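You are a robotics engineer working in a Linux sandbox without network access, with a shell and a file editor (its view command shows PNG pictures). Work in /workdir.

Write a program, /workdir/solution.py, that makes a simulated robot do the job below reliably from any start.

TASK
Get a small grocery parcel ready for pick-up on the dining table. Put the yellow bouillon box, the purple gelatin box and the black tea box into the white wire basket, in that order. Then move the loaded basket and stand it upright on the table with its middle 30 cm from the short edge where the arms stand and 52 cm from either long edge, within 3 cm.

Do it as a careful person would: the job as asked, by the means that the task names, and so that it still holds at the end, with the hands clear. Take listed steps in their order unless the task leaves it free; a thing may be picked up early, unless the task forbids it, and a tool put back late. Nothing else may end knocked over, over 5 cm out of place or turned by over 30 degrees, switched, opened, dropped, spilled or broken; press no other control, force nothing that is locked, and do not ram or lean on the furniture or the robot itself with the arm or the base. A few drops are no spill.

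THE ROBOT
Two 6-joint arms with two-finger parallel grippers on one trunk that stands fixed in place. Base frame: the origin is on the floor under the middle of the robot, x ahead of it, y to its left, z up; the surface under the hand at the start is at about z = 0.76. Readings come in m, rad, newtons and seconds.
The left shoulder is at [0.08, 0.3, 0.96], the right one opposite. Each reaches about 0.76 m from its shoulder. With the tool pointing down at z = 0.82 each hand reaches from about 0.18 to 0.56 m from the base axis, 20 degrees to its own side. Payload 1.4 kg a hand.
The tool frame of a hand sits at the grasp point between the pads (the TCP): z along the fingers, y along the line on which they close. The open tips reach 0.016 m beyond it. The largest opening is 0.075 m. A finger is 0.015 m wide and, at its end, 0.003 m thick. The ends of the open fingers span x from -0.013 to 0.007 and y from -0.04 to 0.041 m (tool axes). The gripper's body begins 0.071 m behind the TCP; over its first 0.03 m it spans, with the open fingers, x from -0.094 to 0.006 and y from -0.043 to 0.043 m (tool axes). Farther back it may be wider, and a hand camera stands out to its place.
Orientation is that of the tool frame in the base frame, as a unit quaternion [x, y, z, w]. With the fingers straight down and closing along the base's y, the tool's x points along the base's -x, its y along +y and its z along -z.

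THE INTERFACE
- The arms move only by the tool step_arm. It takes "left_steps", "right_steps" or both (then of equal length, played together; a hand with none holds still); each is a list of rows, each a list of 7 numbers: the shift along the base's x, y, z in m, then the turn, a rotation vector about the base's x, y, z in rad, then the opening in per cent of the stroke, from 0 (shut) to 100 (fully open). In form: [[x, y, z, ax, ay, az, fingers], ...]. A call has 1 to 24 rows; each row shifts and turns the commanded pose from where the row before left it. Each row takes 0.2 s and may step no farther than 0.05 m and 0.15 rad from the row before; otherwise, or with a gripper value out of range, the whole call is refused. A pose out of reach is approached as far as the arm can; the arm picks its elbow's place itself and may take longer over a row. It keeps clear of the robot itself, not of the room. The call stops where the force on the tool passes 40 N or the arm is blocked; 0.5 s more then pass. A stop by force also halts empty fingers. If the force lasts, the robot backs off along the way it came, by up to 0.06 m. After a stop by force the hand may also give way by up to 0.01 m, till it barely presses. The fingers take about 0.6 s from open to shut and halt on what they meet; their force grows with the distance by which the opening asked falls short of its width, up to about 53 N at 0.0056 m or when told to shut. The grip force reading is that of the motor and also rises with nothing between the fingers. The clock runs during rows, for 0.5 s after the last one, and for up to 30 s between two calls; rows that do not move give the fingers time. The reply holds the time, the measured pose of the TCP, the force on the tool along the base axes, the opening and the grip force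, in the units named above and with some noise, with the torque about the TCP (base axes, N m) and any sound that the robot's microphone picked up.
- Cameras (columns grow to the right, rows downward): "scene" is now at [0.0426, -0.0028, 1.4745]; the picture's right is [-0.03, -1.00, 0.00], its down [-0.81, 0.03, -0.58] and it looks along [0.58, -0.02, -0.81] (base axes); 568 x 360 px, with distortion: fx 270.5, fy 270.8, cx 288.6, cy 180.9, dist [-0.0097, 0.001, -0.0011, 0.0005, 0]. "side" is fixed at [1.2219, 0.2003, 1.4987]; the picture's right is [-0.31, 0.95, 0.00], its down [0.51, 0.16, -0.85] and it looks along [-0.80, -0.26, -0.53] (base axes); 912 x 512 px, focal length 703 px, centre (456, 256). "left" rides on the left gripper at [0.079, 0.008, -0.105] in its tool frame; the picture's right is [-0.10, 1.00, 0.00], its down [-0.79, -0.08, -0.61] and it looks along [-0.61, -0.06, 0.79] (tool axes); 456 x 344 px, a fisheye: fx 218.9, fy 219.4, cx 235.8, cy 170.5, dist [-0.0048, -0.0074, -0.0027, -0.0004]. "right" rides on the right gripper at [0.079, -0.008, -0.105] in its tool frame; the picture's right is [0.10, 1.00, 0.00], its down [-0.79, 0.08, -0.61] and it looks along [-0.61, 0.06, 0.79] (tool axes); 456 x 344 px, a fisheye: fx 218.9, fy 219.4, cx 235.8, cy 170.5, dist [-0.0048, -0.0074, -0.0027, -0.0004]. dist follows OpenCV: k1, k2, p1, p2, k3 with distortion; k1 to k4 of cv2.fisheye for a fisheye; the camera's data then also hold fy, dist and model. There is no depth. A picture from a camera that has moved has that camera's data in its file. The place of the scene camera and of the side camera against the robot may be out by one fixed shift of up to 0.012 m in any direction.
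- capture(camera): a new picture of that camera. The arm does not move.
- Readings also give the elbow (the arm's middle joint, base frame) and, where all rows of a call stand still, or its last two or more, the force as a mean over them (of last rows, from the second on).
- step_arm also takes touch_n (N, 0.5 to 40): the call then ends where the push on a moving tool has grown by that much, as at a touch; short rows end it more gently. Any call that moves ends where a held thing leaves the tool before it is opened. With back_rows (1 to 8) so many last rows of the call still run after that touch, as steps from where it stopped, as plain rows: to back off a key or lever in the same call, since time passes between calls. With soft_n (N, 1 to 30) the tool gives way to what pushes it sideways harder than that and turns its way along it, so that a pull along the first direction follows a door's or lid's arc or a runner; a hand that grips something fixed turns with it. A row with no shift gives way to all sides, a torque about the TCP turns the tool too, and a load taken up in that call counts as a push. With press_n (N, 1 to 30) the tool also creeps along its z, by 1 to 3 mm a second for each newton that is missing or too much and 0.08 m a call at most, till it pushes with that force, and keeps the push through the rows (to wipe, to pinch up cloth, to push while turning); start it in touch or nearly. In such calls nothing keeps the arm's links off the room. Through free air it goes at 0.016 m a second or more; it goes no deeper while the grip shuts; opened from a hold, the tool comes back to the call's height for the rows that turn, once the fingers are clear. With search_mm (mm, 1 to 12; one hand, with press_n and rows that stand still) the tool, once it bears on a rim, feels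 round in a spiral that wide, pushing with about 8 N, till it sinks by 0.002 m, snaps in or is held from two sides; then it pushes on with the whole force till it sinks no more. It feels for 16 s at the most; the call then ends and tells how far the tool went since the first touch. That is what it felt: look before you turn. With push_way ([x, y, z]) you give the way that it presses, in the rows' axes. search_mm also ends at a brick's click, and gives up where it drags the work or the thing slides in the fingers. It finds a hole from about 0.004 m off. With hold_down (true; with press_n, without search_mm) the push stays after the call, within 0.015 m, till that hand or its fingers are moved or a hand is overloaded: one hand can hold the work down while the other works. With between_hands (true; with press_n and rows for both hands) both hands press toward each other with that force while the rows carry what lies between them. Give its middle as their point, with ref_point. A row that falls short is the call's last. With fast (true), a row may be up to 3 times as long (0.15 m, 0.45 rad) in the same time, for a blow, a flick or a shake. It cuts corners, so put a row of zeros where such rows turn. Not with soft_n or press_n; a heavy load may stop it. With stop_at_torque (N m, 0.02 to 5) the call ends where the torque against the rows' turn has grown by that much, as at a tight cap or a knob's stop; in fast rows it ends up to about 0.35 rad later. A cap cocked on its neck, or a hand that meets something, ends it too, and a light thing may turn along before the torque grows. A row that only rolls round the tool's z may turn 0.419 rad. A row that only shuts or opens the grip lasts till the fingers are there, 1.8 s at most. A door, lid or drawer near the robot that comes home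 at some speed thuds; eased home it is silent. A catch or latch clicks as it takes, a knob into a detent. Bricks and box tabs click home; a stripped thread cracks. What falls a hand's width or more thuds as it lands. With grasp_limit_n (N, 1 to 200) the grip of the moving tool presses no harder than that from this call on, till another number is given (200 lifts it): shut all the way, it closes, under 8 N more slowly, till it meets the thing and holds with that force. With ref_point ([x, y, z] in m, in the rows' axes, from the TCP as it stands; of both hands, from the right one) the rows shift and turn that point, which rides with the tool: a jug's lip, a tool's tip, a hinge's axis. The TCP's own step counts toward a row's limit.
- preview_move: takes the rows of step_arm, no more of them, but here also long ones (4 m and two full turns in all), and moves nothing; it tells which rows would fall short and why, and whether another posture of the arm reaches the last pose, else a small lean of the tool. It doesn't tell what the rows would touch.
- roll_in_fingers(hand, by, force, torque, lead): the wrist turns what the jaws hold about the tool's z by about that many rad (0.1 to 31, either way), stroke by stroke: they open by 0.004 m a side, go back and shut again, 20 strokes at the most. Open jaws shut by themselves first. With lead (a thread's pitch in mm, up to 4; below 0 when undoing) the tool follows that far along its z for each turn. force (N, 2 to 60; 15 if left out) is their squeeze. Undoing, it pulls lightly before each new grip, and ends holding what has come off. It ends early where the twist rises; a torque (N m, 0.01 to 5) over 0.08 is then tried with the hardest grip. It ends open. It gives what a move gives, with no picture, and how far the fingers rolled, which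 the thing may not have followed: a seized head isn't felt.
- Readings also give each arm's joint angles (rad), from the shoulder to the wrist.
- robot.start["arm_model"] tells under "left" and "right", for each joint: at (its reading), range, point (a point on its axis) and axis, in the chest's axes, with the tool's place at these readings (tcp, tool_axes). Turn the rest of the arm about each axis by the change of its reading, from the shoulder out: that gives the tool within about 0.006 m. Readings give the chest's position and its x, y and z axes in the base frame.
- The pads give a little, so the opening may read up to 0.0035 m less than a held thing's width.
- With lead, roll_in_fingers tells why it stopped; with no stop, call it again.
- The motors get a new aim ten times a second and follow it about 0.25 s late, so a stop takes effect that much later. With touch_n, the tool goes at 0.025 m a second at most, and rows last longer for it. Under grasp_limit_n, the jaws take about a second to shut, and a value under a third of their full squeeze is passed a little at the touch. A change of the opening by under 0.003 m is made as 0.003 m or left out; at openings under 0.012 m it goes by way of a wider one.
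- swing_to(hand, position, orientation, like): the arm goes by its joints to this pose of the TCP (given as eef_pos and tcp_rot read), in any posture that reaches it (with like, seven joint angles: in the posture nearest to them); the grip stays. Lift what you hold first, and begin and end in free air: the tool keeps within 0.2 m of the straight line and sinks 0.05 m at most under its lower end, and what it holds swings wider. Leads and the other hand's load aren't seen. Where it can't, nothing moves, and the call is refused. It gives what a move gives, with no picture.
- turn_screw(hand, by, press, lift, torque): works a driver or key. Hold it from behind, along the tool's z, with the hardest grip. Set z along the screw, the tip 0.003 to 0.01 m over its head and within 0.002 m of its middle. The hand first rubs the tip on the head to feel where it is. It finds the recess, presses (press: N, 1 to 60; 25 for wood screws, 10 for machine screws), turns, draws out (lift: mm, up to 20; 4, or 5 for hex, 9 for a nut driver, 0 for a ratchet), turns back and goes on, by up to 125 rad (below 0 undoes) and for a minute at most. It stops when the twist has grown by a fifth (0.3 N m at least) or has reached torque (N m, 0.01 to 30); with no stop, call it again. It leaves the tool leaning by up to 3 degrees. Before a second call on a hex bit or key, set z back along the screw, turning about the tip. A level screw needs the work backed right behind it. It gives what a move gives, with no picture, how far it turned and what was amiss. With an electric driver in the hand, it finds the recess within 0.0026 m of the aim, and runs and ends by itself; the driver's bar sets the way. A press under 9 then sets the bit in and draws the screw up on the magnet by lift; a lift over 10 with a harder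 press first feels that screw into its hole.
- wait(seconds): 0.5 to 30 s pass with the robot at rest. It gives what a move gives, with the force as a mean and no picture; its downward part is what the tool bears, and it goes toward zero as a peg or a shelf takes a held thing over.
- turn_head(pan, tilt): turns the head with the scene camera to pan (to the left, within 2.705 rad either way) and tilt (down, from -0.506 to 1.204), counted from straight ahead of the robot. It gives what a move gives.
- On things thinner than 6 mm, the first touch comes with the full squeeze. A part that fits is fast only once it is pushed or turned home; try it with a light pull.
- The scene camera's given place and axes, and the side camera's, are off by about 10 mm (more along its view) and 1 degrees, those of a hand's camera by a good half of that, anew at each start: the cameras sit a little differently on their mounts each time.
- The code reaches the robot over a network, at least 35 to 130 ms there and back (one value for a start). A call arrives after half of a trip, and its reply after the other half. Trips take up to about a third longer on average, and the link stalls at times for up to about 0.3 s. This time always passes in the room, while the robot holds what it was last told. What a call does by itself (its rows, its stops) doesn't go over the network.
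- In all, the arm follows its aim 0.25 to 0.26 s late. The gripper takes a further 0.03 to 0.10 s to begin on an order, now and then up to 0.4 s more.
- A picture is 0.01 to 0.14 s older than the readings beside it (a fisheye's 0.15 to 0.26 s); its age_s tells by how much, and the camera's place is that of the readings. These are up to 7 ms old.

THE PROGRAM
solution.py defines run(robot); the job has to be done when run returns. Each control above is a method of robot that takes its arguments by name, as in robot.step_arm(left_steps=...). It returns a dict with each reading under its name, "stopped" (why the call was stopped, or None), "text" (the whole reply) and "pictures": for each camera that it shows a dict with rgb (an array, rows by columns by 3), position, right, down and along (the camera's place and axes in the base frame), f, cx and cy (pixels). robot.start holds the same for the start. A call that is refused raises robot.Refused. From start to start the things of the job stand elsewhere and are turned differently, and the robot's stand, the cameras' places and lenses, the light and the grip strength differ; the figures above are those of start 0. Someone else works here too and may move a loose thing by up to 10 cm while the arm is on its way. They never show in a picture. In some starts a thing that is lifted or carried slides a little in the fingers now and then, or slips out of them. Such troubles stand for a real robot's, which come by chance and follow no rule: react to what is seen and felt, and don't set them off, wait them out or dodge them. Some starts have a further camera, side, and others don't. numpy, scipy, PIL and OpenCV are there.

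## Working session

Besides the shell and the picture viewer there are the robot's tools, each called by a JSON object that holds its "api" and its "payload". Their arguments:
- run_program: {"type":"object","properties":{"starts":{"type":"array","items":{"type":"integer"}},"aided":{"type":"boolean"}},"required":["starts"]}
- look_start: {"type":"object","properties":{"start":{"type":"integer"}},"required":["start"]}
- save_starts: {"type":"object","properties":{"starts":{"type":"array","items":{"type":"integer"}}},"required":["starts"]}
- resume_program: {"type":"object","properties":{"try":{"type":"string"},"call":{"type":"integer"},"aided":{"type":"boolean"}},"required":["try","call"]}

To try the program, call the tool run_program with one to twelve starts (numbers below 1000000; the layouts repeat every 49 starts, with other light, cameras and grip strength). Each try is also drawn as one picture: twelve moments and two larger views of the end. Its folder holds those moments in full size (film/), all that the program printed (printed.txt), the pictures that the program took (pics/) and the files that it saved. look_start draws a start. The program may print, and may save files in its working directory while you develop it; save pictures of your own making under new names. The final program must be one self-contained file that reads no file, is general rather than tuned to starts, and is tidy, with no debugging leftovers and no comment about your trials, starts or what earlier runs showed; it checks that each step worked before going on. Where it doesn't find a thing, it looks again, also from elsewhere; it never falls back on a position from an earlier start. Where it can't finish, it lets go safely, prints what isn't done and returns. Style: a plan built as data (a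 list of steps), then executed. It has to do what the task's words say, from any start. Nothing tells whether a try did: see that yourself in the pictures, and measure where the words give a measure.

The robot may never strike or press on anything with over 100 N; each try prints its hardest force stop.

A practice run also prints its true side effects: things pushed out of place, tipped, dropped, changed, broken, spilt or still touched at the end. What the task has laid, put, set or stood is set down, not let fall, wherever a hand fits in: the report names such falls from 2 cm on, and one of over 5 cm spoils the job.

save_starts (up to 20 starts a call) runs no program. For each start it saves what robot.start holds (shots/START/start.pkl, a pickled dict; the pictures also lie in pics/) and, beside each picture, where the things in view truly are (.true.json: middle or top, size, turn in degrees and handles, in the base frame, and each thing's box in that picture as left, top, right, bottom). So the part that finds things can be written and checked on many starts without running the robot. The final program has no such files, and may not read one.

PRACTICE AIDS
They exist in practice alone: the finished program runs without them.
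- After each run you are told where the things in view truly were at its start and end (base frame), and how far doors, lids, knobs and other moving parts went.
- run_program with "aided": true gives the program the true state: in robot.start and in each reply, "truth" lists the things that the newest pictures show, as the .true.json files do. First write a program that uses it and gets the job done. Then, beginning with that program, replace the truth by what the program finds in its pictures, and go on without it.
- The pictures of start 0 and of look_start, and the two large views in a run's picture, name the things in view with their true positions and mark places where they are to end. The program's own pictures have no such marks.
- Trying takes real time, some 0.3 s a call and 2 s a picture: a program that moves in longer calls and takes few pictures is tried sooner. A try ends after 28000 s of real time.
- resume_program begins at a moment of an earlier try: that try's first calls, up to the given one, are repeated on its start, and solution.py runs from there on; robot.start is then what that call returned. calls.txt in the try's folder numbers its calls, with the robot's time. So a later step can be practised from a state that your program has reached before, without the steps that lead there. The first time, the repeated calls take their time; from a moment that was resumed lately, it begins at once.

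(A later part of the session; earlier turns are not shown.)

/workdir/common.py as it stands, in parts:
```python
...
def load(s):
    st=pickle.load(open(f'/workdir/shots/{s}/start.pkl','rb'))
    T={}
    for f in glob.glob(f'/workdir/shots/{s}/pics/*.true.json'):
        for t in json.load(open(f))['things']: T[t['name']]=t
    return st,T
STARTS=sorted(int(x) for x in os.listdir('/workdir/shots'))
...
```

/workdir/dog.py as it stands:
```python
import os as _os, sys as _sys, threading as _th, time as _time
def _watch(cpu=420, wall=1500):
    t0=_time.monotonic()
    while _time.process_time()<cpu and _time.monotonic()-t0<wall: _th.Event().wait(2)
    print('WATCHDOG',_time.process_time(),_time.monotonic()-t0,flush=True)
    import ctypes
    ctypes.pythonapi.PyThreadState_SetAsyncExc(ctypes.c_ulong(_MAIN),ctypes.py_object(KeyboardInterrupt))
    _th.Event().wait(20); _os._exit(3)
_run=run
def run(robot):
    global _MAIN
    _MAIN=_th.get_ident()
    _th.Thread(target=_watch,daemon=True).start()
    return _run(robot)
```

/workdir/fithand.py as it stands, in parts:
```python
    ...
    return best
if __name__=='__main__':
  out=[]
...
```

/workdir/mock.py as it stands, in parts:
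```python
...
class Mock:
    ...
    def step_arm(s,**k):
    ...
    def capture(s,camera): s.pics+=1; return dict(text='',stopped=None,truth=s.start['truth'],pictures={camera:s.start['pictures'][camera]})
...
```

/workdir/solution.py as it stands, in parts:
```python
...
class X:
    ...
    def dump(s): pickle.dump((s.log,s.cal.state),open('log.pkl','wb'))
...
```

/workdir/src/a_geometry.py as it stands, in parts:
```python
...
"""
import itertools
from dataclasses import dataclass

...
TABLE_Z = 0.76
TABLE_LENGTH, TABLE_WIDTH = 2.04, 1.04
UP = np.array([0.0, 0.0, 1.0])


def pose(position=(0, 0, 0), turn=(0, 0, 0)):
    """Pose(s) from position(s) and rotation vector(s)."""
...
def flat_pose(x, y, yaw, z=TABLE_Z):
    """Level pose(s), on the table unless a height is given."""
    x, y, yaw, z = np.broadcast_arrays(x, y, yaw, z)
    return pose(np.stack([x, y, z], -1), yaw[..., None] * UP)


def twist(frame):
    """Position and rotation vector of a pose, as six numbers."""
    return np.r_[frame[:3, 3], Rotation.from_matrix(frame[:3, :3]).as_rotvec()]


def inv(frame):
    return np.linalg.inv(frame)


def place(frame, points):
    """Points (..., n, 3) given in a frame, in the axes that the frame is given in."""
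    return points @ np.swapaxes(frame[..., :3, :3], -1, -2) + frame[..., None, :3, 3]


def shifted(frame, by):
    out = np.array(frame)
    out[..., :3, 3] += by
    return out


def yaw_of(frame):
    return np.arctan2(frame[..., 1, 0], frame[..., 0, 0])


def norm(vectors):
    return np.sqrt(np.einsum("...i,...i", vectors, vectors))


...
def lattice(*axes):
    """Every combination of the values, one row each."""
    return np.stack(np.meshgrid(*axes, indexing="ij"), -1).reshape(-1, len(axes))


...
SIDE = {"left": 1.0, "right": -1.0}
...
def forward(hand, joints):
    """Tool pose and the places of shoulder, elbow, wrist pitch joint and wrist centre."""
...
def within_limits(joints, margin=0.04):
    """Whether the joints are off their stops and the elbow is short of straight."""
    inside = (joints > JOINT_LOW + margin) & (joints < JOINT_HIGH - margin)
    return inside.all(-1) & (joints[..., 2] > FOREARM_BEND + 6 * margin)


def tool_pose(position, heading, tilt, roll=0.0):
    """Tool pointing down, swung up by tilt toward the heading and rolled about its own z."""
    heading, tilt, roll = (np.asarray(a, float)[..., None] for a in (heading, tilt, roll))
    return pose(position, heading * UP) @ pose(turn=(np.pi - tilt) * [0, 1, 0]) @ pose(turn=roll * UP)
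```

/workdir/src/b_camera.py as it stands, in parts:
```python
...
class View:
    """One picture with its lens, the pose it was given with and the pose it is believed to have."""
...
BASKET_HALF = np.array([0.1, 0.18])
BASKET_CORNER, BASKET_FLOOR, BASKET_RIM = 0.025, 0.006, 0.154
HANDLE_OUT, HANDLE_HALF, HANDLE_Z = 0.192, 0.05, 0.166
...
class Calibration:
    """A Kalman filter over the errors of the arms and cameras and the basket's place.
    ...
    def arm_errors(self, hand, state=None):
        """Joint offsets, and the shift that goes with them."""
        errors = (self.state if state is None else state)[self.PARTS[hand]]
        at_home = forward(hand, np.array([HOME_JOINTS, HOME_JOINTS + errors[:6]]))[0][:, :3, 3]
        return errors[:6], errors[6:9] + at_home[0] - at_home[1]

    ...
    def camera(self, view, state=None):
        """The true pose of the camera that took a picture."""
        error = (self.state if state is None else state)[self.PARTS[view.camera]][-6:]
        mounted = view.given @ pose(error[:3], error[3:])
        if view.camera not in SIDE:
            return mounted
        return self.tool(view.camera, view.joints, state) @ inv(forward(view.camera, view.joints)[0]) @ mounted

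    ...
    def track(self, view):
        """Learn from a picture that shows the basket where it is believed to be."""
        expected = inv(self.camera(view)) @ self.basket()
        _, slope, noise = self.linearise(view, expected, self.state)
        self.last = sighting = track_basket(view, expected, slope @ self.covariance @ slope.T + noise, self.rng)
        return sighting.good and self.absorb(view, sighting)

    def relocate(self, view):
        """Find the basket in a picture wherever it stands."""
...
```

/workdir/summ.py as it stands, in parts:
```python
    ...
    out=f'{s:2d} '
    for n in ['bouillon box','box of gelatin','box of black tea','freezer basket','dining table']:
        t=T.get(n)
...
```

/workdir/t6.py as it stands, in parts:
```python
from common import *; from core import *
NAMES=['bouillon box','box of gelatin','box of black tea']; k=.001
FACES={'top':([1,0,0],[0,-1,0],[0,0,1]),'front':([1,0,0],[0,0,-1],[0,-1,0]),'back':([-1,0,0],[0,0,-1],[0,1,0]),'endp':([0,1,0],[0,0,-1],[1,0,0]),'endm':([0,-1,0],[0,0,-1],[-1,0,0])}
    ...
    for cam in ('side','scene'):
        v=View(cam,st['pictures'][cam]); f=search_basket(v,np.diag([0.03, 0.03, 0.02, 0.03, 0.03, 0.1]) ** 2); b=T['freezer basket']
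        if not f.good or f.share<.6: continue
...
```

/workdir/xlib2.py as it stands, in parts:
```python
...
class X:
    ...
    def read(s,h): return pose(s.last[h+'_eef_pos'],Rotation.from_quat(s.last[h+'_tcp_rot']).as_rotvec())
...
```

View /workdir/start0/pics/000_side.png

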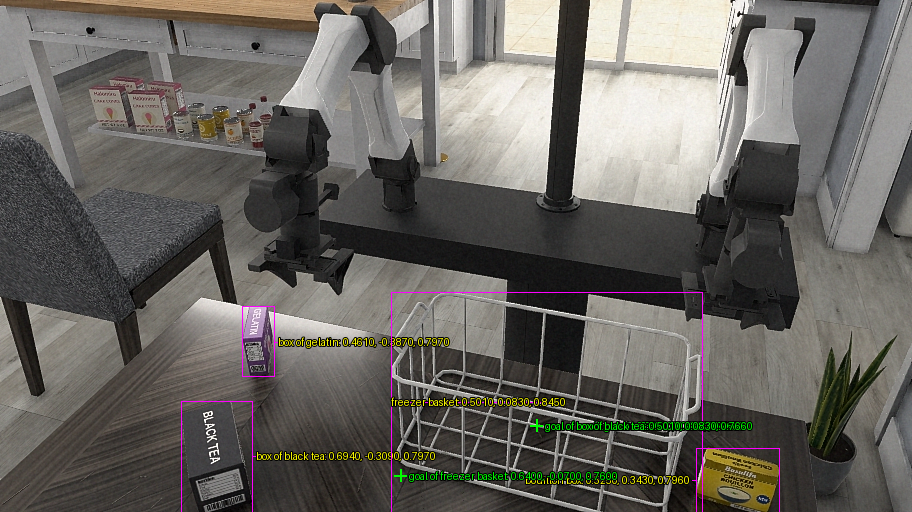

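```bash
cd /workdir; cat > src/d_space.py <<'EOF'
# ---------------------------------------------------------------------------- free space

MAX_GAP = 0.075
ROOM_HALF_WIDTH = TABLE_WIDTH / 2 + 0.12
SAFE, ROOMY = 0.008, 0.025

# Spheres (x, y, z, radius) in the tool frame; a finger's y is counted from its inner face.
FINGER_SPHERES = np.array([(x, r, z, r) for z, r, xs in (
    (0.013, 0.003, (0.003, -0.006)),
    (0.0, 0.004, (0.002, -0.008, -0.018)),
    (-0.018, 0.006, (0.0, -0.016, -0.033)),
    (-0.036, 0.009, (-0.003, -0.025, -0.046)),
    (-0.058, 0.013, (-0.007, -0.032, -0.057, -0.082))) for x in xs])
HAND_SPHERES = np.vstack([
    lattice([-0.008, -0.032, -0.056, -0.08], [-0.028, 0.0, 0.028], [-0.084], [0.017]),
    lattice([-0.044], [0.0], [-0.115, -0.14], [0.033]),
    lattice([0.0, 0.018, 0.036, 0.054, 0.07], [0.0], [-0.121], [0.007]),
    [(0.088, 0.0, -0.119, 0.021)]])
LINK_RADIUS = 0.045


def gripper_spheres(gap):
    """Centres (..., n, 3) and radii of the spheres that fill a gripper with this opening."""
    spheres = np.vstack([FINGER_SPHERES, FINGER_SPHERES * [1, -1, 1, 1], HAND_SPHERES])
    sides = np.repeat([0.5, -0.5, 0.0], [len(FINGER_SPHERES)] * 2 + [len(HAND_SPHERES)])
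    return spheres[:, :3] + np.multiply.outer(gap, sides)[..., None] * [0, 1, 0], spheres[:, 3]


def outside(excess):
    """Signed distance from a cuboid, given how far a point exceeds its half size on each axis."""
    return norm(np.maximum(excess, 0)) + np.minimum(excess.max(-1), 0)


def local(frame, points):
    """Points (..., n, 3) in the axes of a frame."""
    return (points - frame[..., None, :3, 3]) @ frame[..., :3, :3]


@dataclass
class Block:
    """A cuboid: the pose(s) of its middle and its size along those axes."""
    pose: np.ndarray
    size: np.ndarray

    @property
    def middle(self):
        return self.pose[..., :3, 3]

    def distance(self, points):
        return outside(np.abs(local(self.pose, points)) - self.size[..., None, :] / 2)

    def edges(self):
        """Points along the edges."""
        grid = lattice(*(np.linspace(-1, 1, int(length / 0.024) + 2) for length in self.size))
        return place(self.pose, grid[(np.abs(grid) == 1).sum(1) >= 2] * self.size / 2)


TRUNK = [Block(pose((0.0, 0.0, 0.8)), np.array([0.32, 0.8, 0.26])),
         Block(pose((0.0, 0.0, 1.3)), np.array([0.12, 0.12, 0.8]))]


def beyond_wall(basket, points):
    """How far points are outside the basket's walls, seen from above; negative within them."""
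    return outside(np.abs(local(basket, points)[..., :2]) - BASKET_HALF + BASKET_CORNER) - BASKET_CORNER


def basket_distance(basket, points):
    """Distance from the basket's walls and handles."""
    x, y, z = np.moveaxis(np.abs(local(basket, points)), -1, 0)
    wall = np.hypot(beyond_wall(basket, points), np.maximum(z - BASKET_RIM, 0)) - 0.003
    handle = np.hypot(np.hypot(y - HANDLE_OUT + 0.004, z - HANDLE_Z + 0.004), np.maximum(x - HANDLE_HALF, 0))
    return np.minimum(wall, handle - 0.009)


@dataclass
class Space:
    """What an arm has to keep clear of. The table's y runs across it, from the pick-up place."""
    table: np.ndarray
    basket: np.ndarray
    blocks: list

    def plus(self, *blocks):
        return Space(self.table, self.basket, [*self.blocks, *blocks])

    def beside(self, points):
        """Distance from the things that stand on the table."""
        distances = [block.distance(points) for block in self.blocks + TRUNK]
        if self.basket is not None:
            distances.append(basket_distance(self.basket, points))
        return functools.reduce(np.minimum, distances)

    def distance(self, points):
        """Distance from those things, from the table itself and from the room beside it."""
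        room = ROOM_HALF_WIDTH - np.abs(local(self.table, points)[..., 1])
        return np.minimum(self.beside(points), np.minimum(points[..., 2] - TABLE_Z, room))

    def on_table(self, points):
        """How far points are within the table's edges."""
        x, y, _ = np.moveaxis(local(self.table, points), -1, 0)
        return np.minimum(x + GOAL_FROM_EDGE, TABLE_WIDTH / 2 - np.abs(y))


class Arm:
    """One arm as the planner sees it. Joint angles are as they read, tool poses as they truly are."""

    def __init__(self, hand, calibration):
        self.hand, self.calibration = hand, calibration

    def tool(self, joints):
        return self.calibration.tool(self.hand, joints)

    def joints(self, tool):
        return self.calibration.joints(self.hand, tool)

    def spheres(self, joints, gap, load=None):
        """Spheres that fill the forearm, the gripper and a block that it holds (tool frame)."""
        offsets, shift = self.calibration.arm_errors(self.hand)
        tool, links = forward(self.hand, joints + offsets)
        centres, radii = gripper_spheres(gap)
        blend = np.array([[0, 0.75, 0.25, 0], [0, 0.5, 0.5, 0], [0, 0.25, 0.75, 0], [0, 0, 1, 0], [0, 0, 0, 1]])
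        parts = [(blend @ links, np.full(len(blend), LINK_RADIUS)), (place(tool, centres), radii)]
        if load is not None:
            points = load.edges()
            parts.append((place(tool, points), np.zeros(points.shape[-2])))
        return np.concatenate([part[0] for part in parts], -2) + shift, np.concatenate([part[1] for part in parts])

    def clearance(self, space, joints, gap, load=None):
        centres, radii = self.spheres(joints, gap, load)
        return (space.distance(centres) - radii).min(-1)

    def route(self, space, start, goal, gap, load=None):
        """Waypoints in joint space from start to goal, or None: directly, or over two raised postures."""
        ends = np.array([start, goal])
        end_tools = self.tool(ends)[:, :3, 3]
        end_room = self.clearance(space, ends, gap, load) - 0.002

        def cost(a, b):
            """Length of straight moves, raised where they are tight and infinite where too tight."""
            length = norm((b - a) * [1.5, 1.5, 1.2, 0.8, 0.8, 0.5])
            joints = np.linspace(a, b, int(length.max() / 0.06) + 3)
            away = norm(self.tool(joints)[..., None, :3, 3] - end_tools)
            wanted = np.minimum((end_room + 0.12 * away).min(-1), ROOMY)
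            room = self.clearance(space, joints, gap, load)
            tight = (wanted - room).max(0)
            blocked = (room < np.minimum(wanted, 1.5 * SAFE)).any(0)
            return np.where(blocked, np.inf, length + 100 * np.maximum(tight, 0))

        def exits(end):
            """Raised postures that can be reached straight from an end, the cheapest first."""
            postures = end + RNG.normal(size=(5000, 6)) * [0.25, 0.4, 0.3, 0.35, 0.2, 0.3]
            postures = postures[within_limits(postures, 0.06)][:1500]
            centres, radii = self.spheres(postures, gap, load)
            lowest = (centres[..., 2] - radii).min(-1)
            postures = postures[lowest > TABLE_Z + HANDLE_Z + ROOMY]
            postures = np.vstack([postures[np.argsort(norm(postures - end))[:90]], [end]])
            costs = cost(np.broadcast_to(end, postures.shape), postures)
            best = np.argsort(costs)[:min(8, np.isfinite(costs).sum())]
            return postures[best], costs[best]

        if cost(start, goal) < 1.5 * norm(goal - start) + 0.1:
            return [start, goal]
        (first, first_cost), (last, last_cost) = exits(start), exits(goal)
        if not len(first) or not len(last):
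            return None
        i, j = lattice(np.arange(len(first)), np.arange(len(last))).T
        total = first_cost[i] + cost(first[i], last[j]) + last_cost[j]
        best = total.argmin()
        return [start, first[i[best]], last[j[best]], goal] if np.isfinite(total[best]) else None

EOF
cat > src/e_plans.py <<'EOF'
# ---------------------------------------------------------------------------- planning a box's way

STANDOFF = 0.045
RELEASE_PLAY = 0.016


class Options:
    """Arrays with one row for each option, which are sifted together."""

    def __init__(self, **columns):
        self.__dict__.update(columns)

    def __len__(self):
        return len(self.cost)

    def __getitem__(self, rows):
        return Options(**{name: column[rows] for name, column in vars(self).items()})

    def best(self, count):
        return self[np.argsort(self.cost)[:min(count, np.isfinite(self.cost).sum())]]

    def drawn(self, count):
        """Random options, the cheap ones more often."""
        chance = np.exp(self.cost.min() - self.cost)
        return self[RNG.choice(len(self), count, p=chance / chance.sum())]


def tightness(room):
    """The cost of passing with this much room."""
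    return np.where(room > SAFE, 3 * (np.maximum(ROOMY - room, 0) / (ROOMY - SAFE)) ** 2, np.inf)


def reach_cost(arm, tools):
    """The cost of coming straight down to tool poses: infinite out of reach, high near its limits."""
    joints = arm.joints(np.stack([tools, shifted(tools, STANDOFF * UP)]))
    costs = [np.where(within_limits(joints, margin).all(0), 0.0, penalty)
             for margin, penalty in ((0.04, np.inf), (0.06, 0.4), (0.09, 0.3))]
    return sum(costs)


def room_cost(arm, space, tools, gap, load=None):
    """The cost of how little room there is on the way straight down to tool poses."""
    joints = arm.joints(np.stack([shifted(tools, rise * UP) for rise in (0, STANDOFF / 2, STANDOFF)]))
    room = arm.clearance(space, joints, gap).min(0)
    return tightness(room if load is None else np.minimum(room, space.beside(load.edges()).min(-1)))


def holds(size, count):
    """Ways to hold a resting box from above, as tool poses in its frame.

    A thin box may also be approached askew; the closing fingers then turn it square.
    """
    quarters = [k for k in range(4) if size[1 - k % 2] < MAX_GAP - 0.002]
    quarter = RNG.choice(quarters or [0], count if quarters else 0)
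    count, length, width = len(quarter), size[quarter % 2], size[1 - quarter % 2]
    tilt = np.radians(RNG.uniform(-30, 70, count))
    along = RNG.uniform(-1, 0.6, count) * np.maximum(length / 2 - 0.02, 0)
    depth = np.minimum(RNG.uniform(0.01, 0.024, count), size[2] - 0.016 - SAFE - 0.002)
    askew = RNG.uniform(-1, 1, (count, 3)) * np.radians([22, 0, 35]) * (RNG.random((count, 3)) < 0.4)
    askew *= (width < 0.04)[:, None]
    heading = pose(turn=quarter[:, None] * UP * np.pi / 2)
    at = heading @ pose(np.stack([along, 0 * along, size[2] / 2 - depth], -1))
    down = tool_pose((0, 0, 0), 0.0, tilt)
    return Options(hold=at @ down, approach=at @ pose(turn=askew) @ down, width=width,
                   gap=np.minimum(width + 0.028 + 0.05 * norm(askew), MAX_GAP),
                   cost=(along / 0.025) ** 2 + 80 * (0.024 - depth) + 0.5 * tilt ** 2 + 4 * norm(askew))


def picks(arm, space, box, options):
    """Those of the holds that the arm can take on a box, or each on a box of its own."""
    options = options[:]
    options.box = np.broadcast_to(box.pose, options.hold.shape)
    options.pick = options.box @ options.approach
    options.cost = options.cost + reach_cost(arm, options.pick)
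    options = options.best(1500)
    across = np.abs(options.hold[:, :3, 1]) > 0.5
    slim = np.where(across, np.minimum(box.size, options.gap[:, None] - 2 * ROOMY), box.size)
    slim = np.where(norm((options.hold - options.approach)[:, :3, 1])[:, None] > 0, box.size, slim)
    options.cost = options.cost + room_cost(arm, space.plus(Block(options.box, slim)), options.pick, options.gap)
    return options.best(len(options))


def puts(arm, space, size, options, spots, count=40000):
    """Pairs of one of the holds and one of the spots at which the arm can set the box down."""
    if not len(options) or not len(spots):
        return options[:0]
    options, spots = options.drawn(count), spots.drawn(count)
    options.spot, options.put = spots.pose, spots.pose @ options.hold
    options.cost = options.cost + spots.cost + reach_cost(arm, options.put)
    options = options.best(2500)
    gap = np.minimum(options.width + RELEASE_PLAY, MAX_GAP)
    options.cost = options.cost + room_cost(arm, space, options.put, gap)
    return options.best(len(options))


def basket_spots(space, size, reserved=()):
    """Where a box can stand in the basket, off the blocks that are reserved for later."""
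    x, y, yaw = RNG.uniform(-1, 1, (3, 12000)) * np.r_[BASKET_HALF - 0.02, np.pi][:, None]
    spots = space.basket @ flat_pose(x, y, yaw, BASKET_FLOOR + size[2] / 2)
    outline = Block(spots, size * [1, 1, 0]).edges()
    room = np.minimum(-beyond_wall(space.basket, outline) - 0.003, space.beside(outline)).min(-1)
    cost = tightness(room - 0.002)
    for block in reserved:
        cost = cost + 200 * np.maximum(0.04 - block.distance(outline).min(-1), 0)
    return Options(pose=spots, cost=cost).best(len(spots))


def table_spots(space, size):
    """Where a box can stand on the table, well off its edges and the other things."""
    x, y, yaw = RNG.uniform([0.25, -0.55, -np.pi], [0.7, 0.55, np.pi], (8000, 3)).T
    spots = flat_pose(x, y, yaw, TABLE_Z + size[2] / 2)
    outline = Block(spots, size * [1, 1, 0]).edges()
    room = np.minimum(np.minimum(beyond_wall(space.basket, outline), space.beside(outline)),
                      space.on_table(outline)).min(-1)
    return Options(pose=spots, cost=tightness(room / 2)).best(len(spots))

EOF
python3 - <<'EOF'
import re
p='/workdir/src/a_geometry.py'; s=open(p).read()
s=s.replace("import itertools\n","import functools\nimport itertools\n")
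s=s.replace("UP = np.array([0.0, 0.0, 1.0])\n","GOAL_FROM_EDGE = 0.3\nUP = np.array([0.0, 0.0, 1.0])\nRNG = np.random.default_rng(0)\n")
open(p,'w').write(s)
EOF
cat > p1.py <<'EOF'
import sys,time
from common import *
exec(''.join(open(f'/workdir/src/{f}.py').read() for f in ('a_geometry','b_camera','d_space','e_plans')))
NAMES=['bouillon box','box of gelatin','box of black tea']
def layout(s):
    st,T=load(s); b=T['freezer basket']; t=T.get('dining table')
    basket=flat_pose(b['centre'][0],b['centre'][1],np.radians(b['yaw']))
    if t: c=t.get('top') or t.get('centre'); table=flat_pose(c[0],c[1],np.radians(t['yaw']+90))@pose((-.72,0,0))
    else: table=flat_pose(.62,-.02,0)
    return table,basket,[Block(flat_pose(*T[n]['centre'][:2],np.radians(T[n]['yaw']),.76+T[n]['size'][2]/2),np.array(T[n]['size'])) for n in NAMES]
if __name__=='__main__':
  cal=Calibration(); arms=[Arm(h,cal) for h in SIDE]
  for s in [int(a) for a in sys.argv[1:]] or STARTS[:-2]:
    table,basket,B=layout(s); t0=time.time(); out=f'{s:2d}'
    for i,b in enumerate(B):
        sp=Space(table,basket,B[i+1:]); spots=basket_spots(sp,b.size); out+=' |'
        for a in arms:
            H=holds(b.size,5000); P=picks(a,sp,b,H); D=puts(a,sp,b.size,P,spots); A=puts(a,sp,b.size,H[norm((H.hold-H.approach)[:,:3,1])==0],spots)
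            f=lambda o:f'{o.cost[0]:4.1f}' if len(o) else '  - '
            out+=f' {a.hand[0]}:{f(P)},{f(D)},{f(A)}'
    print(out,f'{time.time()-t0:.1f}s',flush=True)
EOF
timeout 550 python3 p1.py
```

```text
 0 | l: 0.3, 0.3, 0.0 r:  - ,  - , 0.3 | l:  - ,  - , 0.0 r: 0.0, 0.4, 0.4 | l:  - ,  - , 0.0 r: 0.9, 0.9, 0.4 3.2s
 1 | l: 0.0, 0.0, 0.0 r:  - ,  - , 0.8 | l: 4.9, 4.9, 0.0 r: 0.0, 0.7, 0.5 | l:  - ,  - , 0.0 r: 0.0, 0.8, 0.6 3.6s
 2 | l: 0.0, 0.1, 0.1 r: 4.4, 4.5, 0.1 | l:  - ,  - , 0.1 r: 1.8, 1.8, 0.1 | l:  - ,  - , 0.1 r: 0.2, 0.3, 0.2 3.6s
 3 | l: 0.0, 0.0, 0.0 r:  - ,  - , 0.1 | l: 5.6, 5.6, 0.1 r: 0.1, 0.1, 0.1 | l:  - ,  - , 0.0 r: 0.1, 0.2, 0.1 3.5s
 4 | l: 0.0, 2.0, 1.2 r:  - ,  - , 0.1 | l:  - ,  - , 1.4 r: 0.1, 0.2, 0.1 | l:  - ,  - , 1.4 r:  - ,  - , 0.1 2.8s
 5 | l: 0.2, 0.2, 0.1 r:  - ,  - , 0.1 | l:  - ,  - , 0.3 r: 0.2, 0.2, 0.0 | l:  - ,  - , 0.3 r: 3.2, 3.2, 0.1 3.1s
 6 | l: 1.8,  - , 1.9 r: 3.1, 3.1, 0.0 | l:  - ,  - , 1.1 r: 0.6, 0.6, 0.0 | l:  - ,  - , 1.2 r:  - ,  - , 0.0 3.0s
 7 | l: 0.0, 0.2, 0.1 r:  - ,  - , 0.0 | l:  - ,  - , 0.1 r: 0.0, 0.0, 0.0 | l:  - ,  - , 0.1 r:  - ,  - , 0.1 3.3s
 8 | l: 0.0, 0.3, 0.3 r:  - ,  - , 0.7 | l: 0.5, 0.5, 0.3 r: 0.0, 0.7, 0.5 | l:  - ,  - , 0.4 r: 0.0, 0.8, 0.5 3.9s
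 9 | l: 0.0, 0.0, 0.0 r:  - ,  - , 0.4 | l:  - ,  - , 0.0 r: 0.5, 1.1, 0.6 | l:  - ,  - , 0.1 r:  - ,  - , 0.5 3.0s
10 | l: 0.3, 0.3, 0.0 r:  - ,  - , 0.1 | l:  - ,  - , 0.0 r: 0.0, 0.1, 0.0 | l:  - ,  - , 0.1 r: 0.3, 0.3, 0.1 4.2s
11 | l: 0.2, 0.2, 0.2 r:  - ,  - , 2.7 | l:  - ,  - , 0.3 r: 0.0,  - , 2.6 | l:  - ,  - , 0.2 r: 0.2, 3.4, 3.2 3.4s
12 | l: 1.7, 1.7, 0.1 r:  - ,  - , 0.5 | l: 2.7, 2.7, 0.1 r: 0.0, 0.6, 0.5 | l:  - ,  - , 0.0 r: 0.0, 0.7, 0.6 3.9s
13 | l: 0.1, 0.1, 0.0 r:  - ,  - , 0.1 | l:  - ,  - , 0.1 r: 0.0, 0.1, 0.1 | l:  - ,  - , 0.0 r:  - ,  - , 0.3 3.2s
14 | l: 0.1, 0.5, 0.5 r: 0.4, 0.4, 0.0 | l:  - ,  - , 0.4 r: 0.1, 0.1, 0.0 | l:  - ,  - , 0.5 r:  - ,  - , 0.0 3.8s
15 | l: 0.1, 0.4, 0.4 r:  - ,  - , 1.4 | l: 2.5, 3.1, 0.3 r: 1.0, 1.3, 1.0 | l:  - ,  - , 0.5 r: 0.1, 1.6, 1.2 3.5s
16 | l: 2.0, 2.0, 0.1 r:  - ,  - , 0.0 | l:  - ,  - , 0.1 r: 0.0, 0.0, 0.0 | l:  - ,  - , 0.2 r: 0.2, 0.2, 0.1 3.3s
17 | l: 0.2, 0.2, 0.0 r:  - ,  - , 0.1 | l:  - ,  - , 0.1 r: 0.0, 0.1, 0.1 | l:  - ,  - , 0.1 r: 0.0, 0.1, 0.1 3.1s
18 | l: 0.2, 1.0, 1.5 r:  - ,  - , 0.8 | l:  - ,  - , 1.3 r: 0.0, 1.4, 0.6 | l:  - ,  - , 1.0 r: 1.0, 1.0, 0.7 2.6s
19 | l: 0.0, 0.0, 0.0 r:  - ,  - , 0.1 | l: 2.8, 2.8, 0.0 r: 0.0, 0.1, 0.1 | l: 3.9, 4.0, 0.0 r: 0.1, 0.2, 0.2 3.9s
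20 | l: 0.3, 0.3, 0.0 r: 6.8, 6.8, 0.0 | l:  - ,  - , 0.1 r: 0.0, 0.0, 0.0 | l:  - ,  - , 0.2 r: 0.2, 0.3, 0.0 3.3s
21 | l: 0.0, 0.9, 0.8 r:  - ,  - , 0.6 | l:  - ,  - , 0.5 r: 0.0, 0.6, 0.5 | l:  - ,  - , 0.6 r: 0.1, 0.4, 0.5 3.2s
22 | l: 0.4,  - , 2.1 r: 0.5, 0.5, 0.0 | l:  - ,  - , 2.4 r: 0.0, 0.0, 0.0 | l:  - ,  - , 1.6 r: 1.8, 1.8, 0.1 3.0s
23 | l: 0.0, 0.1, 0.1 r:  - ,  - , 0.0 | l:  - ,  - , 0.2 r: 0.0, 0.2, 0.0 | l:  - ,  - , 0.3 r: 0.4, 0.4, 0.1 3.3s
24 | l: 0.0, 0.4, 0.4 r: 0.6, 0.6, 0.0 | l:  - ,  - , 0.5 r: 2.2, 2.2, 0.0 | l:  - ,  - , 0.6 r: 1.7, 1.7, 0.0 3.2s
25 | l: 0.2, 0.2, 0.0 r:  - ,  - , 0.0 | l:  - ,  - , 0.1 r: 0.1, 0.1, 0.0 | l:  - ,  - , 0.1 r: 0.3, 0.3, 0.0 3.0s
26 | l: 0.0, 0.1, 0.0 r:  - ,  - , 0.0 | l:  - ,  - , 0.0 r: 0.0, 0.0, 0.0 | l:  - ,  - , 0.1 r:  - ,  - , 0.1 3.0s
27 | l: 0.0, 0.3, 0.3 r:  - ,  - , 0.1 | l:  - ,  - , 0.4 r: 0.0, 0.1, 0.2 | l:  - ,  - , 0.3 r: 2.5, 2.5, 0.3 3.2s
28 | l: 0.0, 0.0, 0.0 r:  - ,  - , 0.0 | l:  - ,  - , 0.1 r: 0.2, 0.2, 0.1 | l:  - ,  - , 0.1 r: 0.2, 0.2, 0.1 3.1s
29 | l: 2.1, 2.1, 0.0 r:  - ,  - , 0.3 | l:  - ,  - , 0.0 r: 0.0, 0.3, 0.4 | l:  - ,  - , 0.0 r: 1.2, 1.2, 0.4 3.1s
30 | l: 0.0, 0.2, 0.1 r:  - ,  - , 0.1 | l: 1.7, 1.7, 0.1 r: 0.1, 0.1, 0.1 | l:  - ,  - , 0.1 r: 0.0, 0.0, 0.1 4.0s
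31 | l: 2.7, 2.7, 0.0 r:  - ,  - , 0.8 | l: 2.4, 2.4, 0.0 r: 0.1, 0.8, 0.6 | l:  - ,  - , 0.1 r: 3.3, 3.3, 0.9 3.7s
32 | l: 0.0, 0.7, 0.7 r: 0.6, 0.6, 0.5 | l:  - ,  - , 0.8 r:  - ,  - , 0.9 | l:  - ,  - , 0.9 r: 0.0, 1.0, 0.7 3.5s
33 | l: 0.2, 0.4, 0.4 r: 5.0, 5.0, 0.0 | l:  - ,  - , 0.3 r: 0.3, 0.3, 0.0 | l:  - ,  - , 0.4 r: 0.7, 0.7, 0.0 4.1s
34 | l: 2.0, 2.4, 0.3 r:  - ,  - , 0.8 | l: 6.8, 8.0, 0.3 r: 0.2, 0.7, 0.7 | l:  - ,  - , 0.4 r: 0.2, 0.8, 0.6 3.5s
35 | l: 0.0, 1.1, 1.0 r: 2.4, 2.4, 0.0 | l:  - ,  - , 0.9 r: 0.1, 0.1, 0.1 | l:  - ,  - , 0.9 r:  - ,  - , 0.0 3.4s
36 | l: 0.0, 0.3, 0.4 r: 5.2, 5.2, 0.0 | l:  - ,  - , 0.4 r:  - ,  - , 0.0 | l:  - ,  - , 0.4 r:  - ,  - , 0.0 3.3s
37 | l: 0.7, 0.7, 0.0 r:  - ,  - , 0.5 | l: 1.7, 1.7, 0.0 r: 0.0, 0.2, 0.3 | l:  - ,  - , 0.0 r: 0.2, 0.5, 0.4 3.7s
39 | l: 0.0, 0.0, 0.1 r:  - ,  - , 0.0 | l: 0.9, 0.9, 0.0 r: 0.1, 0.1, 0.0 | l:  - ,  - , 0.1 r: 0.1, 0.1, 0.2 3.8s
40 | l: 1.2, 1.2, 0.4 r: 0.1, 0.1, 0.0 | l:  - ,  - , 0.5 r: 0.0, 0.0, 0.0 | l:  - ,  - , 0.5 r: 0.1, 0.1, 0.0 4.5s
41 | l: 0.0,  - ,  -  r: 0.4, 0.4, 0.1 | l:  - ,  - ,  -  r: 0.0, 0.2, 0.1 | l:  - ,  - ,  -  r:  - ,  - , 0.3 2.7s
42 | l: 2.2, 4.2, 0.9 r:  - ,  - ,  -  | l: 0.1, 0.9, 0.8 r: 0.2,  - ,  -  | l:  - ,  - , 1.0 r: 0.3,  - ,  -  2.9s
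43 | l: 0.3, 0.3, 0.0 r:  - ,  - , 3.2 | l: 0.5, 0.5, 0.0 r: 0.0,  - , 4.6 | l:  - ,  - , 0.1 r: 0.1, 5.0, 3.0 3.1s
45 | l: 0.3, 0.3, 0.1 r:  - ,  - , 0.0 | l:  - ,  - , 0.0 r: 0.0, 0.1, 0.0 | l:  - ,  - , 0.2 r: 0.5, 0.6, 0.1 3.1s
46 | l: 1.6, 2.4, 0.4 r: 2.9, 2.9, 0.0 | l:  - ,  - , 0.6 r:  - ,  - , 0.0 | l:  - ,  - , 0.6 r: 0.1, 0.1, 0.0 3.1s
47 | l: 0.9, 0.9, 0.0 r:  - ,  - , 0.0 | l:  - ,  - , 0.0 r: 0.3, 0.3, 0.1 | l:  - ,  - , 0.1 r: 0.2, 0.2, 0.3 3.8s
48 | l: 0.0, 2.7, 1.2 r:  - ,  - ,  -  | l: 0.7, 1.5, 1.6 r: 0.0,  - ,  -  | l:  - ,  - , 2.3 r: 0.9,  - ,  -  2.8s
```

```bash
cd /workdir; python3 - <<'EOF'
p='/workdir/src/e_plans.py'; s=open(p).read()
s=s.replace('''    def best(self, count):
        return self[np.argsort(self.cost)[:min(count, np.isfinite(self.cost).sum())]]
''','''    def ranked(self):
        """The feasible options, the cheapest first."""
        return self[np.argsort(self.cost)[:np.isfinite(self.cost).sum()]]

    def sifted(self, extra_cost, enough):
        """Ranked after adding a cost that is slow to reckon, for only as many options as needed."""
        options, done = self.ranked()[:12000], 0
        while done < len(options) and np.isfinite(options.cost[:done]).sum() < enough:
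            options.cost[done:done + 800] += extra_cost(options[done:done + 800])
            done += 800
        return options[:done].ranked()
''')
s=s.replace('''    options = options.best(1500)
    across = np.abs(options.hold[:, :3, 1]) > 0.5
    slim = np.where(across, np.minimum(box.size, options.gap[:, None] - 2 * ROOMY), box.size)
    slim = np.where(norm((options.hold - options.approach)[:, :3, 1])[:, None] > 0, box.size, slim)
    options.cost = options.cost + room_cost(arm, space.plus(Block(options.box, slim)), options.pick, options.gap)
    return options.best(len(options))
''','''
    def cost(part):
        slack = np.abs(part.hold[:, :3, 1]) * 2 * (ROOMY - FINGER_PLAY)
        return room_cost(arm, space.plus(Block(part.box, box.size - slack)), part.pick, part.gap)

    return options.sifted(cost, 800)
''')
s=s.replace('''    options = options.best(2500)
    gap = np.minimum(options.width + RELEASE_PLAY, MAX_GAP)
    options.cost = options.cost + room_cost(arm, space, options.put, gap)
    return options.best(len(options))
''','''    return options.sifted(lambda part: room_cost(arm, space, part.put, release_gap(part.width)), 500)
''')
s=s.replace(".best(len(spots))",".ranked()")
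s=s.replace("RELEASE_PLAY = 0.016\n","FINGER_PLAY = 0.005\n")
s=s.replace('''def holds(''','''def release_gap(width):
    return np.minimum(width + 0.016, MAX_GAP)


def holds(''')
s=s.replace('''def room_cost(arm, space, tools, gap, load=None):''','''def room_cost(arm, space, tools, gap):''')
s=s.replace('''    room = arm.clearance(space, joints, gap).min(0)
    return tightness(room if load is None else np.minimum(room, space.beside(load.edges()).min(-1)))
''','''    return tightness(arm.clearance(space, joints, gap).min(0))
''')
s=s.replace('''    return Options(hold=at @ down, approach=at @ pose(turn=askew) @ down, width=width,
                   gap=np.minimum(width + 0.028 + 0.05 * norm(askew), MAX_GAP),
                   cost=(along / 0.025) ** 2 + 80 * (0.024 - depth) + 0.5 * tilt ** 2 + 4 * norm(askew))
''','''    play = RNG.uniform(0.016, 0.03, count)
    cost = (along / 0.025) ** 2 + 80 * (0.024 - depth) + 0.5 * tilt ** 2 + 4 * norm(askew) + 40 * (0.03 - play)
    return Options(hold=at @ down, approach=at @ pose(turn=askew) @ down, width=width, cost=cost,
                   gap=np.minimum(width + play + 0.05 * norm(askew), MAX_GAP))
''')
s=s.replace('''        slack = np.abs(part.hold[:, :3, 1]) * 2 * (ROOMY - FINGER_PLAY)
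        return room_cost(arm, space.plus(Block(part.box, box.size - slack)), part.pick, part.gap)
''','''        own = Block(part.box, box.size).distance(place(part.pick, gripper_spheres(part.gap)[0]))
        fouls = (own - gripper_spheres(0.0)[1]).min(-1) < FINGER_PLAY
        return np.where(fouls, np.inf, room_cost(arm, space, part.pick, part.gap))
''').replace("FINGER_PLAY = 0.005","FINGER_PLAY = 0.0045")
open(p,'w').write(s)
EOF
cat > src/f_rig.py <<'EOF'
# ---------------------------------------------------------------------------- moving

PARKED = np.array([-0.5, -0.35, 1.85, 1.3, np.pi / 2, 0.0])


class Trouble(Exception):
    """A step did not go as planned."""


def difference(start, end):
    """The shift and turn in the base's axes that lead from one pose to another."""
    return np.r_[end[:3, 3] - start[:3, 3], Rotation.from_matrix(end[:3, :3] @ start[:3, :3].T).as_rotvec()]


def moved(frame, step):
    """A pose after such a shift and turn."""
    return pose(frame[:3, 3] + step[..., :3], step[..., 3:]) @ shifted(frame, -frame[:3, 3])


class Rig:
    """The robot, with its latest readings and the poses that its hands are meant to read."""

    def __init__(self, robot):
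        self.robot, self.reading = robot, robot.start
        self.calibration = Calibration()
        self.arms = {hand: Arm(hand, self.calibration) for hand in SIDE}
        self.aim = {hand: self.read_pose(hand) for hand in SIDE}
        self.opening = {hand: MAX_GAP for hand in SIDE}

    def read_pose(self, hand):
        return pose(self.reading[f"{hand}_eef_pos"], Rotation.from_quat(self.reading[f"{hand}_tcp_rot"]).as_rotvec())

    def joints(self, hand):
        return np.delete(self.reading[f"{hand}_joint angles"], 2)

    def tool(self, hand):
        return self.arms[hand].tool(self.joints(hand))

    def gap(self, hand):
        return self.reading[f"{hand}_finger_gap"]

    def as_read(self, hand, tool):
        """What the hand's pose reads when it truly is this one."""
        joints = self.arms[hand].joints(tool)
        if not np.isfinite(joints).all():
            raise Trouble(f"a pose is out of the {hand} arm's reach")
        return forward(hand, joints)[0]

    def send(self, steps, **options):
        """Play rows of shifts and turns, and raise Trouble if the robot stops short."""
        rows = {f"{hand}_steps": [[*map(float, step), float(100 * self.opening[hand] / MAX_GAP)] for step in steps[hand]]
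                for hand in steps}
        for first in range(0, max(map(len, rows.values())), 24):
            self.reading = self.robot.step_arm(**{key: rows[key][first:first + 24] for key in rows}, **options)
            if self.reading["stopped"]:
                self.aim.update({hand: self.read_pose(hand) for hand in steps})
                raise Trouble(self.reading["stopped"])

    def follow(self, paths, **options):
        """Take each hand through its poses (as read), one a row, and let it come to rest."""
        steps = {}
        for hand, path in paths.items():
            steps[hand] = [difference(*pair) for pair in zip([self.aim[hand], *path], [*path, path[-1]])]
            self.aim[hand] = path[-1]
        self.send(steps, **options)

    def travel(self, hand, waypoints, pace=0.03):
        """Go through waypoints in joint space, at no more than this many m a row."""
        path = []
        for start, end in zip(waypoints, waypoints[1:]):
            poses = forward(hand, np.linspace(start, end, 11))[0]
            steps = np.array([difference(*pair) for pair in zip(poses, poses[1:])])
            count = int(10 * max(norm(steps[:, :3]).max(), 0.3 * norm(steps[:, 3:]).max()) / pace) + 1
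            path += list(forward(hand, np.linspace(start, end, count + 1)[1:])[0])
        self.follow({hand: [forward(hand, waypoints[0])[0], *path]})

    def glide(self, tools, pace=0.01, **options):
        """Take each hand straight to its true pose."""
        steps = {hand: difference(self.aim[hand], self.as_read(hand, tool)) for hand, tool in tools.items()}
        count = int(max(max(norm(step[:3]), 0.3 * norm(step[3:])) for step in steps.values()) / pace) + 1
        shares = np.arange(1, count + 1)[:, None] / count
        self.follow({hand: list(moved(self.aim[hand], shares * step)) for hand, step in steps.items()}, **options)

    def trim(self, hands, tolerance=0.0012):
        """Make up for sag and friction until the hands read as they are meant to."""
        for _ in range(3):
            misses = {hand: difference(self.read_pose(hand), self.aim[hand]) for hand in hands}
            if all(norm(miss[:3]) < tolerance for miss in misses.values()):
                return
            self.send({hand: [np.clip(miss, -0.015, 0.015)] for hand, miss in misses.items()})

    def fingers(self, hands, opening, **options):
        self.opening.update(dict.fromkeys(hands, opening))
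        self.send({hand: [np.zeros(6)] * 2 for hand in hands}, **options)

EOF
cat > e3.py <<'EOF'
import pickle
NAMES=['bouillon box','box of gelatin','box of black tea']
class Spy:
    def __init__(s,robot): s.r=robot; s.start=robot.start; s.log=[('start',None,robot.start)]; s.T={t['name']:t for t in robot.start.get('truth',[])}; s.Refused=robot.Refused
    def __getattr__(s,name):
        def f(**k):
            r=getattr(s.r,name)(**k); s.log.append((name,k,r))
            for t in r.get('truth',[]): s.T[t['name']]=t
            if r.get('stopped'): print('STOP',r['stopped'])
            return r
        return f
def look(g,cam):
    v=View(cam,g.robot.capture(camera=cam)['pictures'][cam],g.joints(cam) if cam in SIDE else None)
    if cam!='side': v.pose=g.calibration.camera(v)
    return v
def calibrate(g,n=7):
    g.glide({h:shifted(g.tool(h),[0,0,.965-g.tool(h)[2,3]]) for h in SIDE},.03)
    for h in SIDE: g.travel(h,[g.joints(h),PARKED],.04)
    cal=g.calibration; assert cal.relocate(look(g,'scene')); rng=np.random.default_rng(1); b=cal.basket()[:3,3]+[0,0,.08]
    for h in SIDE:
        q=rng.uniform([-.6,-.6,.6,.2,.6,-1.7],[1.2,.8,2.3,1.45,2.5,1.7],(40000,6)); T=forward(h,q)[0]; c=place(T,np.array([[.079,0,-.105]]))[:,0]
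        ok=(T[:,2,3]>1.0)&(T[:,2,3]<1.12)&(c[:,2]>1.02)&(T[:,0,3]>.27)&(abs(T[:,1,3]-.2*SIDE[h])<.27)&(((b-c)*(T[:,:3,:3]@[-.4,0,.917])).sum(1)>.93*norm(b-c))
        q=q[ok]; ch=[np.argmin(norm(q-g.joints(h)))]
        for i in range(n-1): ch.append(np.argmax(norm(q[:,None]-q[ch]).min(1)))
        out=[]
        for i in ch:
            g.travel(h,[g.joints(h),q[i]],.04); ok=cal.track(look(g,h)); out.append(f"{'' if ok else 'X'}{cal.last.matched}")
        print(h,*out); g.travel(h,[g.joints(h),PARKED],.04)
def blk(g,n):
    t=g.robot.T[n]; return Block(flat_pose(*t['centre'][:2],np.radians(t['yaw']),t['centre'][2]),np.array(t['size']))
def brief(g,n): return {k:v for k,v in g.robot.T[n].items() if k not in ('name','box')}
def space(g,without=None):
    return Space(flat_pose(.62,-.02,0),g.calibration.basket(),[blk(g,n) for n in NAMES if n!=without])
def go(g,h,sp,q,load=None):
    r=g.arms[h].route(sp,g.joints(h),q,g.opening[h] if load is None else g.gap(h),load)
    if r is None: raise Trouble('no route')
    g.travel(h,r)
def F(g,h): return np.round(g.reading[h+'_wrist_force'],1),round(g.gap(h),4),g.reading[h+'_grip_force'],((g.read_pose(h)-g.aim[h])[:3,3]*1000).round(1)
def transfer(g,n,force):
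    look(g,'scene'); b=blk(g,n); sp=space(g,n); spots=basket_spots(sp,b.size); best=None
    for h,a in g.arms.items():
        D=puts(a,sp,b.size,picks(a,sp,b,holds(b.size,6000)),spots)
        if len(D) and (best is None or D.cost[0]<best[1].cost): best=h,D[0]
    if best is None: print(n,'no plan'); return
    h,o=best; a=g.arms[h]; print(n,h,'cost',round(o.cost,2),'tilt',np.degrees(np.arccos(-o.put[2,2])).round(),'askew',np.degrees(twist(inv(o.hold)@o.approach)[3:]).round())
    g.fingers([h],o.gap); go(g,h,sp.plus(b),a.joints(shifted(o.pick,STANDOFF*UP))); g.trim([h]); look(g,h); look(g,'scene')
    if norm(blk(g,n).middle-b.middle)>.004: print('MOVED',b.middle,blk(g,n).middle); go(g,h,space(g),PARKED); return transfer(g,n,force)
    g.glide({h:o.pick}); print(' down',*F(g,h)); g.trim([h]); look(g,h)
    g.fingers([h],0,grasp_limit_n=force); print(' shut',*F(g,h)); look(g,h); look(g,'side')
    g.glide({h:shifted(o.pick,STANDOFF*UP)}); look(g,h); load=Block(inv(o.hold),b.size); print(' up',*F(g,h),((blk(g,n).middle-(g.tool(h)@load.pose)[:3,3])*1000).round(1))
    go(g,h,sp,a.joints(shifted(o.put,STANDOFF*UP)),load); g.trim([h]); look(g,h); look(g,'side'); print(' over',*F(g,h),((blk(g,n).middle-(g.tool(h)@load.pose)[:3,3])*1000).round(1))
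    g.glide({h:o.put}); look(g,h); print(' set',*F(g,h),blk(g,n).middle)
    g.fingers([h],release_gap(o.width)); g.glide({h:shifted(o.put,STANDOFF*UP)}); look(g,h); look(g,'side'); print(' left',o.spot[:3,3].round(3),np.degrees(yaw_of(o.spot)).round(),brief(g,n))
    go(g,h,space(g),PARKED)
def carry(g,lean):
    look(g,'scene'); sp=space(g); B=sp.basket; t=g.robot.T.get('dining table'); goal=np.array([.62,-.02,.76]); G=shifted(B,goal-B[:3,3]); H={}
    for h,a in g.arms.items():
        e=np.sign(B[1,1])*SIDE[h]; f=0 if B[0,0]>0 else np.pi
        for tilt in np.radians(np.arange(20,70,5)):
            H[h]=pose((0,e*HANDLE_OUT,HANDLE_Z),(-e*lean,0,0))@tool_pose((0,0,0),f,tilt)@pose((0,0,.004))
            if within_limits(a.joints(np.array([shifted(X@H[h],z*UP)@pose((0,0,d)) for X in (B,G) for z,d in ((0,0),(.03,0),(0,-.05))])),.07).all(): break
        print(h,'tilt',np.degrees(tilt)); g.fingers([h],.04); go(g,h,sp,a.joints(B@H[h]@pose((0,0,-.05))))
    g.trim(SIDE); g.glide({h:B@H[h] for h in SIDE}); g.trim(SIDE); look(g,'left'); look(g,'side')
    g.fingers(SIDE,0,grasp_limit_n=30); [print(' shut',*F(g,h)) for h in SIDE]; look(g,'left'); look(g,'right'); look(g,'side')
    g.glide({h:shifted(B@H[h],.03*UP) for h in SIDE},.006); [print(' up',*F(g,h)) for h in SIDE]; look(g,'side'); print(brief(g,'freezer basket'))
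    g.glide({h:shifted(G@H[h],.03*UP) for h in SIDE},.01); look(g,'side'); print(brief(g,'freezer basket'))
    g.glide({h:G@H[h] for h in SIDE},.005); [print(' set',*F(g,h)) for h in SIDE]
    g.fingers(SIDE,.04); g.glide({h:G@H[h]@pose((0,0,-.05)) for h in SIDE}); look(g,'side'); look(g,'scene'); print(brief(g,'freezer basket'))
def run(robot):
    g=Rig(Spy(robot)); k=int(g.robot.T['bouillon box']['centre'][0]*1000)%3
    try:
        calibrate(g)
        for n,force in zip(NAMES,((10,20,200),(20,200,10),(200,10,20))[k]): transfer(g,n,force)
        carry(g,np.radians((0,22,45)[k]))
    except Trouble as e: print('TROUBLE',e); look(g,'side'); look(g,'left'); look(g,'right')
    finally: print('variant',k); pickle.dump((g.robot.log,g.calibration.state),open('log.pkl','wb'))
EOF
cat src/a_geometry.py src/b_camera.py src/d_space.py src/e_plans.py src/f_rig.py > core.py; cat core.py e3.py dog.py > solution.py; timeout 130 python3 mock.py 10 2>&1 | tail -40
```

```text
left 114 114 114 114 114 114 114
right 182 186 185 185 186 185 185
bouillon box left cost 0.49 tilt 19.0 askew [0. 0. 0.]
 down [-0.8 -0.3  0.4] 0.0455 0.0 [0. 0. 0.]
 shut [-0.8 -0.3  0.4] 0.0 0.0 [0. 0. 0.]
 up [-0.8 -0.3  0.4] 0.0 0.0 [0. 0. 0.] [ -0.   0. -45.]
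 over [-0.8 -0.3  0.4] 0.0 0.0 [0. 0. 0.] [ 68.1 331.3 -51. ]
 set [-0.8 -0.3  0.4] 0.0 0.0 [0. 0. 0.] [0.532 0.319 0.796]
 left [ 0.464 -0.012  0.802] -73.0 {'centre': [0.532, 0.319, 0.796], 'size': [0.088, 0.024, 0.072], 'yaw': -107.0, 'tilt': 0, 'foot_top_z': [0.76, 0.832]}
box of gelatin right cost 0.21 tilt 1.0 askew [ 0. -0.  0.]
 down [-0.7  0.   0.3] 0.0562 0.0 [0. 0. 0.]
 shut [-0.7  0.   0.3] 0.0 0.0 [0. 0. 0.]
 up [-0.7  0.   0.3] 0.0 0.0 [0. 0. 0.] [  0.  -0. -45.]
 over [-0.7  0.   0.3] 0.0 0.0 [0. 0. 0.] [ -34.9 -373.5  -51.5]
 set [-0.7  0.   0.3] 0.0 0.0 [0. 0. 0.] [ 0.413 -0.373  0.797]
 left [0.448 0.    0.804] -71.0 {'centre': [0.413, -0.373, 0.797], 'size': [0.085, 0.03, 0.075], 'yaw': -56.0, 'tilt': 0, 'foot_top_z': [0.76, 0.835]}
box of black tea right cost 0.39 tilt 39.0 askew [ 0.  0. -0.]
 down [-0.7  0.   0.3] 0.075 0.0 [0. 0. 0.]
 shut [-0.7  0.   0.3] 0.0 0.0 [0. 0. 0.]
 up [-0.7  0.   0.3] 0.0 0.0 [0. 0. 0.] [  0.   0. -45.]
 over [-0.7  0.   0.3] 0.0 0.0 [0. 0. 0.] [ 199.3 -374.6  -51.5]
 set [-0.7  0.   0.3] 0.0 0.0 [0. 0. 0.] [ 0.676 -0.283  0.797]
 left [0.477 0.092 0.804] -100.0 {'centre': [0.676, -0.283, 0.797], 'size': [0.12, 0.065, 0.075], 'yaw': 178.0, 'tilt': 0, 'foot_top_z': [0.76, 0.835]}
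left tilt 35.0
right tilt 29.999999999999996
 shut [-0.8 -0.3  0.4] 0.0 0.0 [0. 0. 0.]
 shut [-0.7  0.   0.3] 0.0 0.0 [0. 0. 0.]
 up [-0.8 -0.3  0.4] 0.0 0.0 [0. 0. 0.]
 up [-0.7  0.   0.3] 0.0 0.0 [0. 0. 0.]
{'centre': [0.472, 0.038, 0.845], 'size': [0.206, 0.392, 0.17], 'yaw': 0.0, 'tilt': 0, 'foot_top_z': [0.76, 0.93]}
{'centre': [0.472, 0.038, 0.845], 'size': [0.206, 0.392, 0.17], 'yaw': 0.0, 'tilt': 0, 'foot_top_z': [0.76, 0.93]}
 set [-0.8 -0.3  0.4] 0.0 0.0 [0. 0. 0.]
 set [-0.7  0.   0.3] 0.0 0.0 [0. 0. 0.]
{'centre': [0.472, 0.038, 0.845], 'size': [0.206, 0.392, 0.17], 'yaw': 0.0, 'tilt': 0, 'foot_top_z': [0.76, 0.93]}
variant 1
MOCK OK 10 calls 74 pics 61
```

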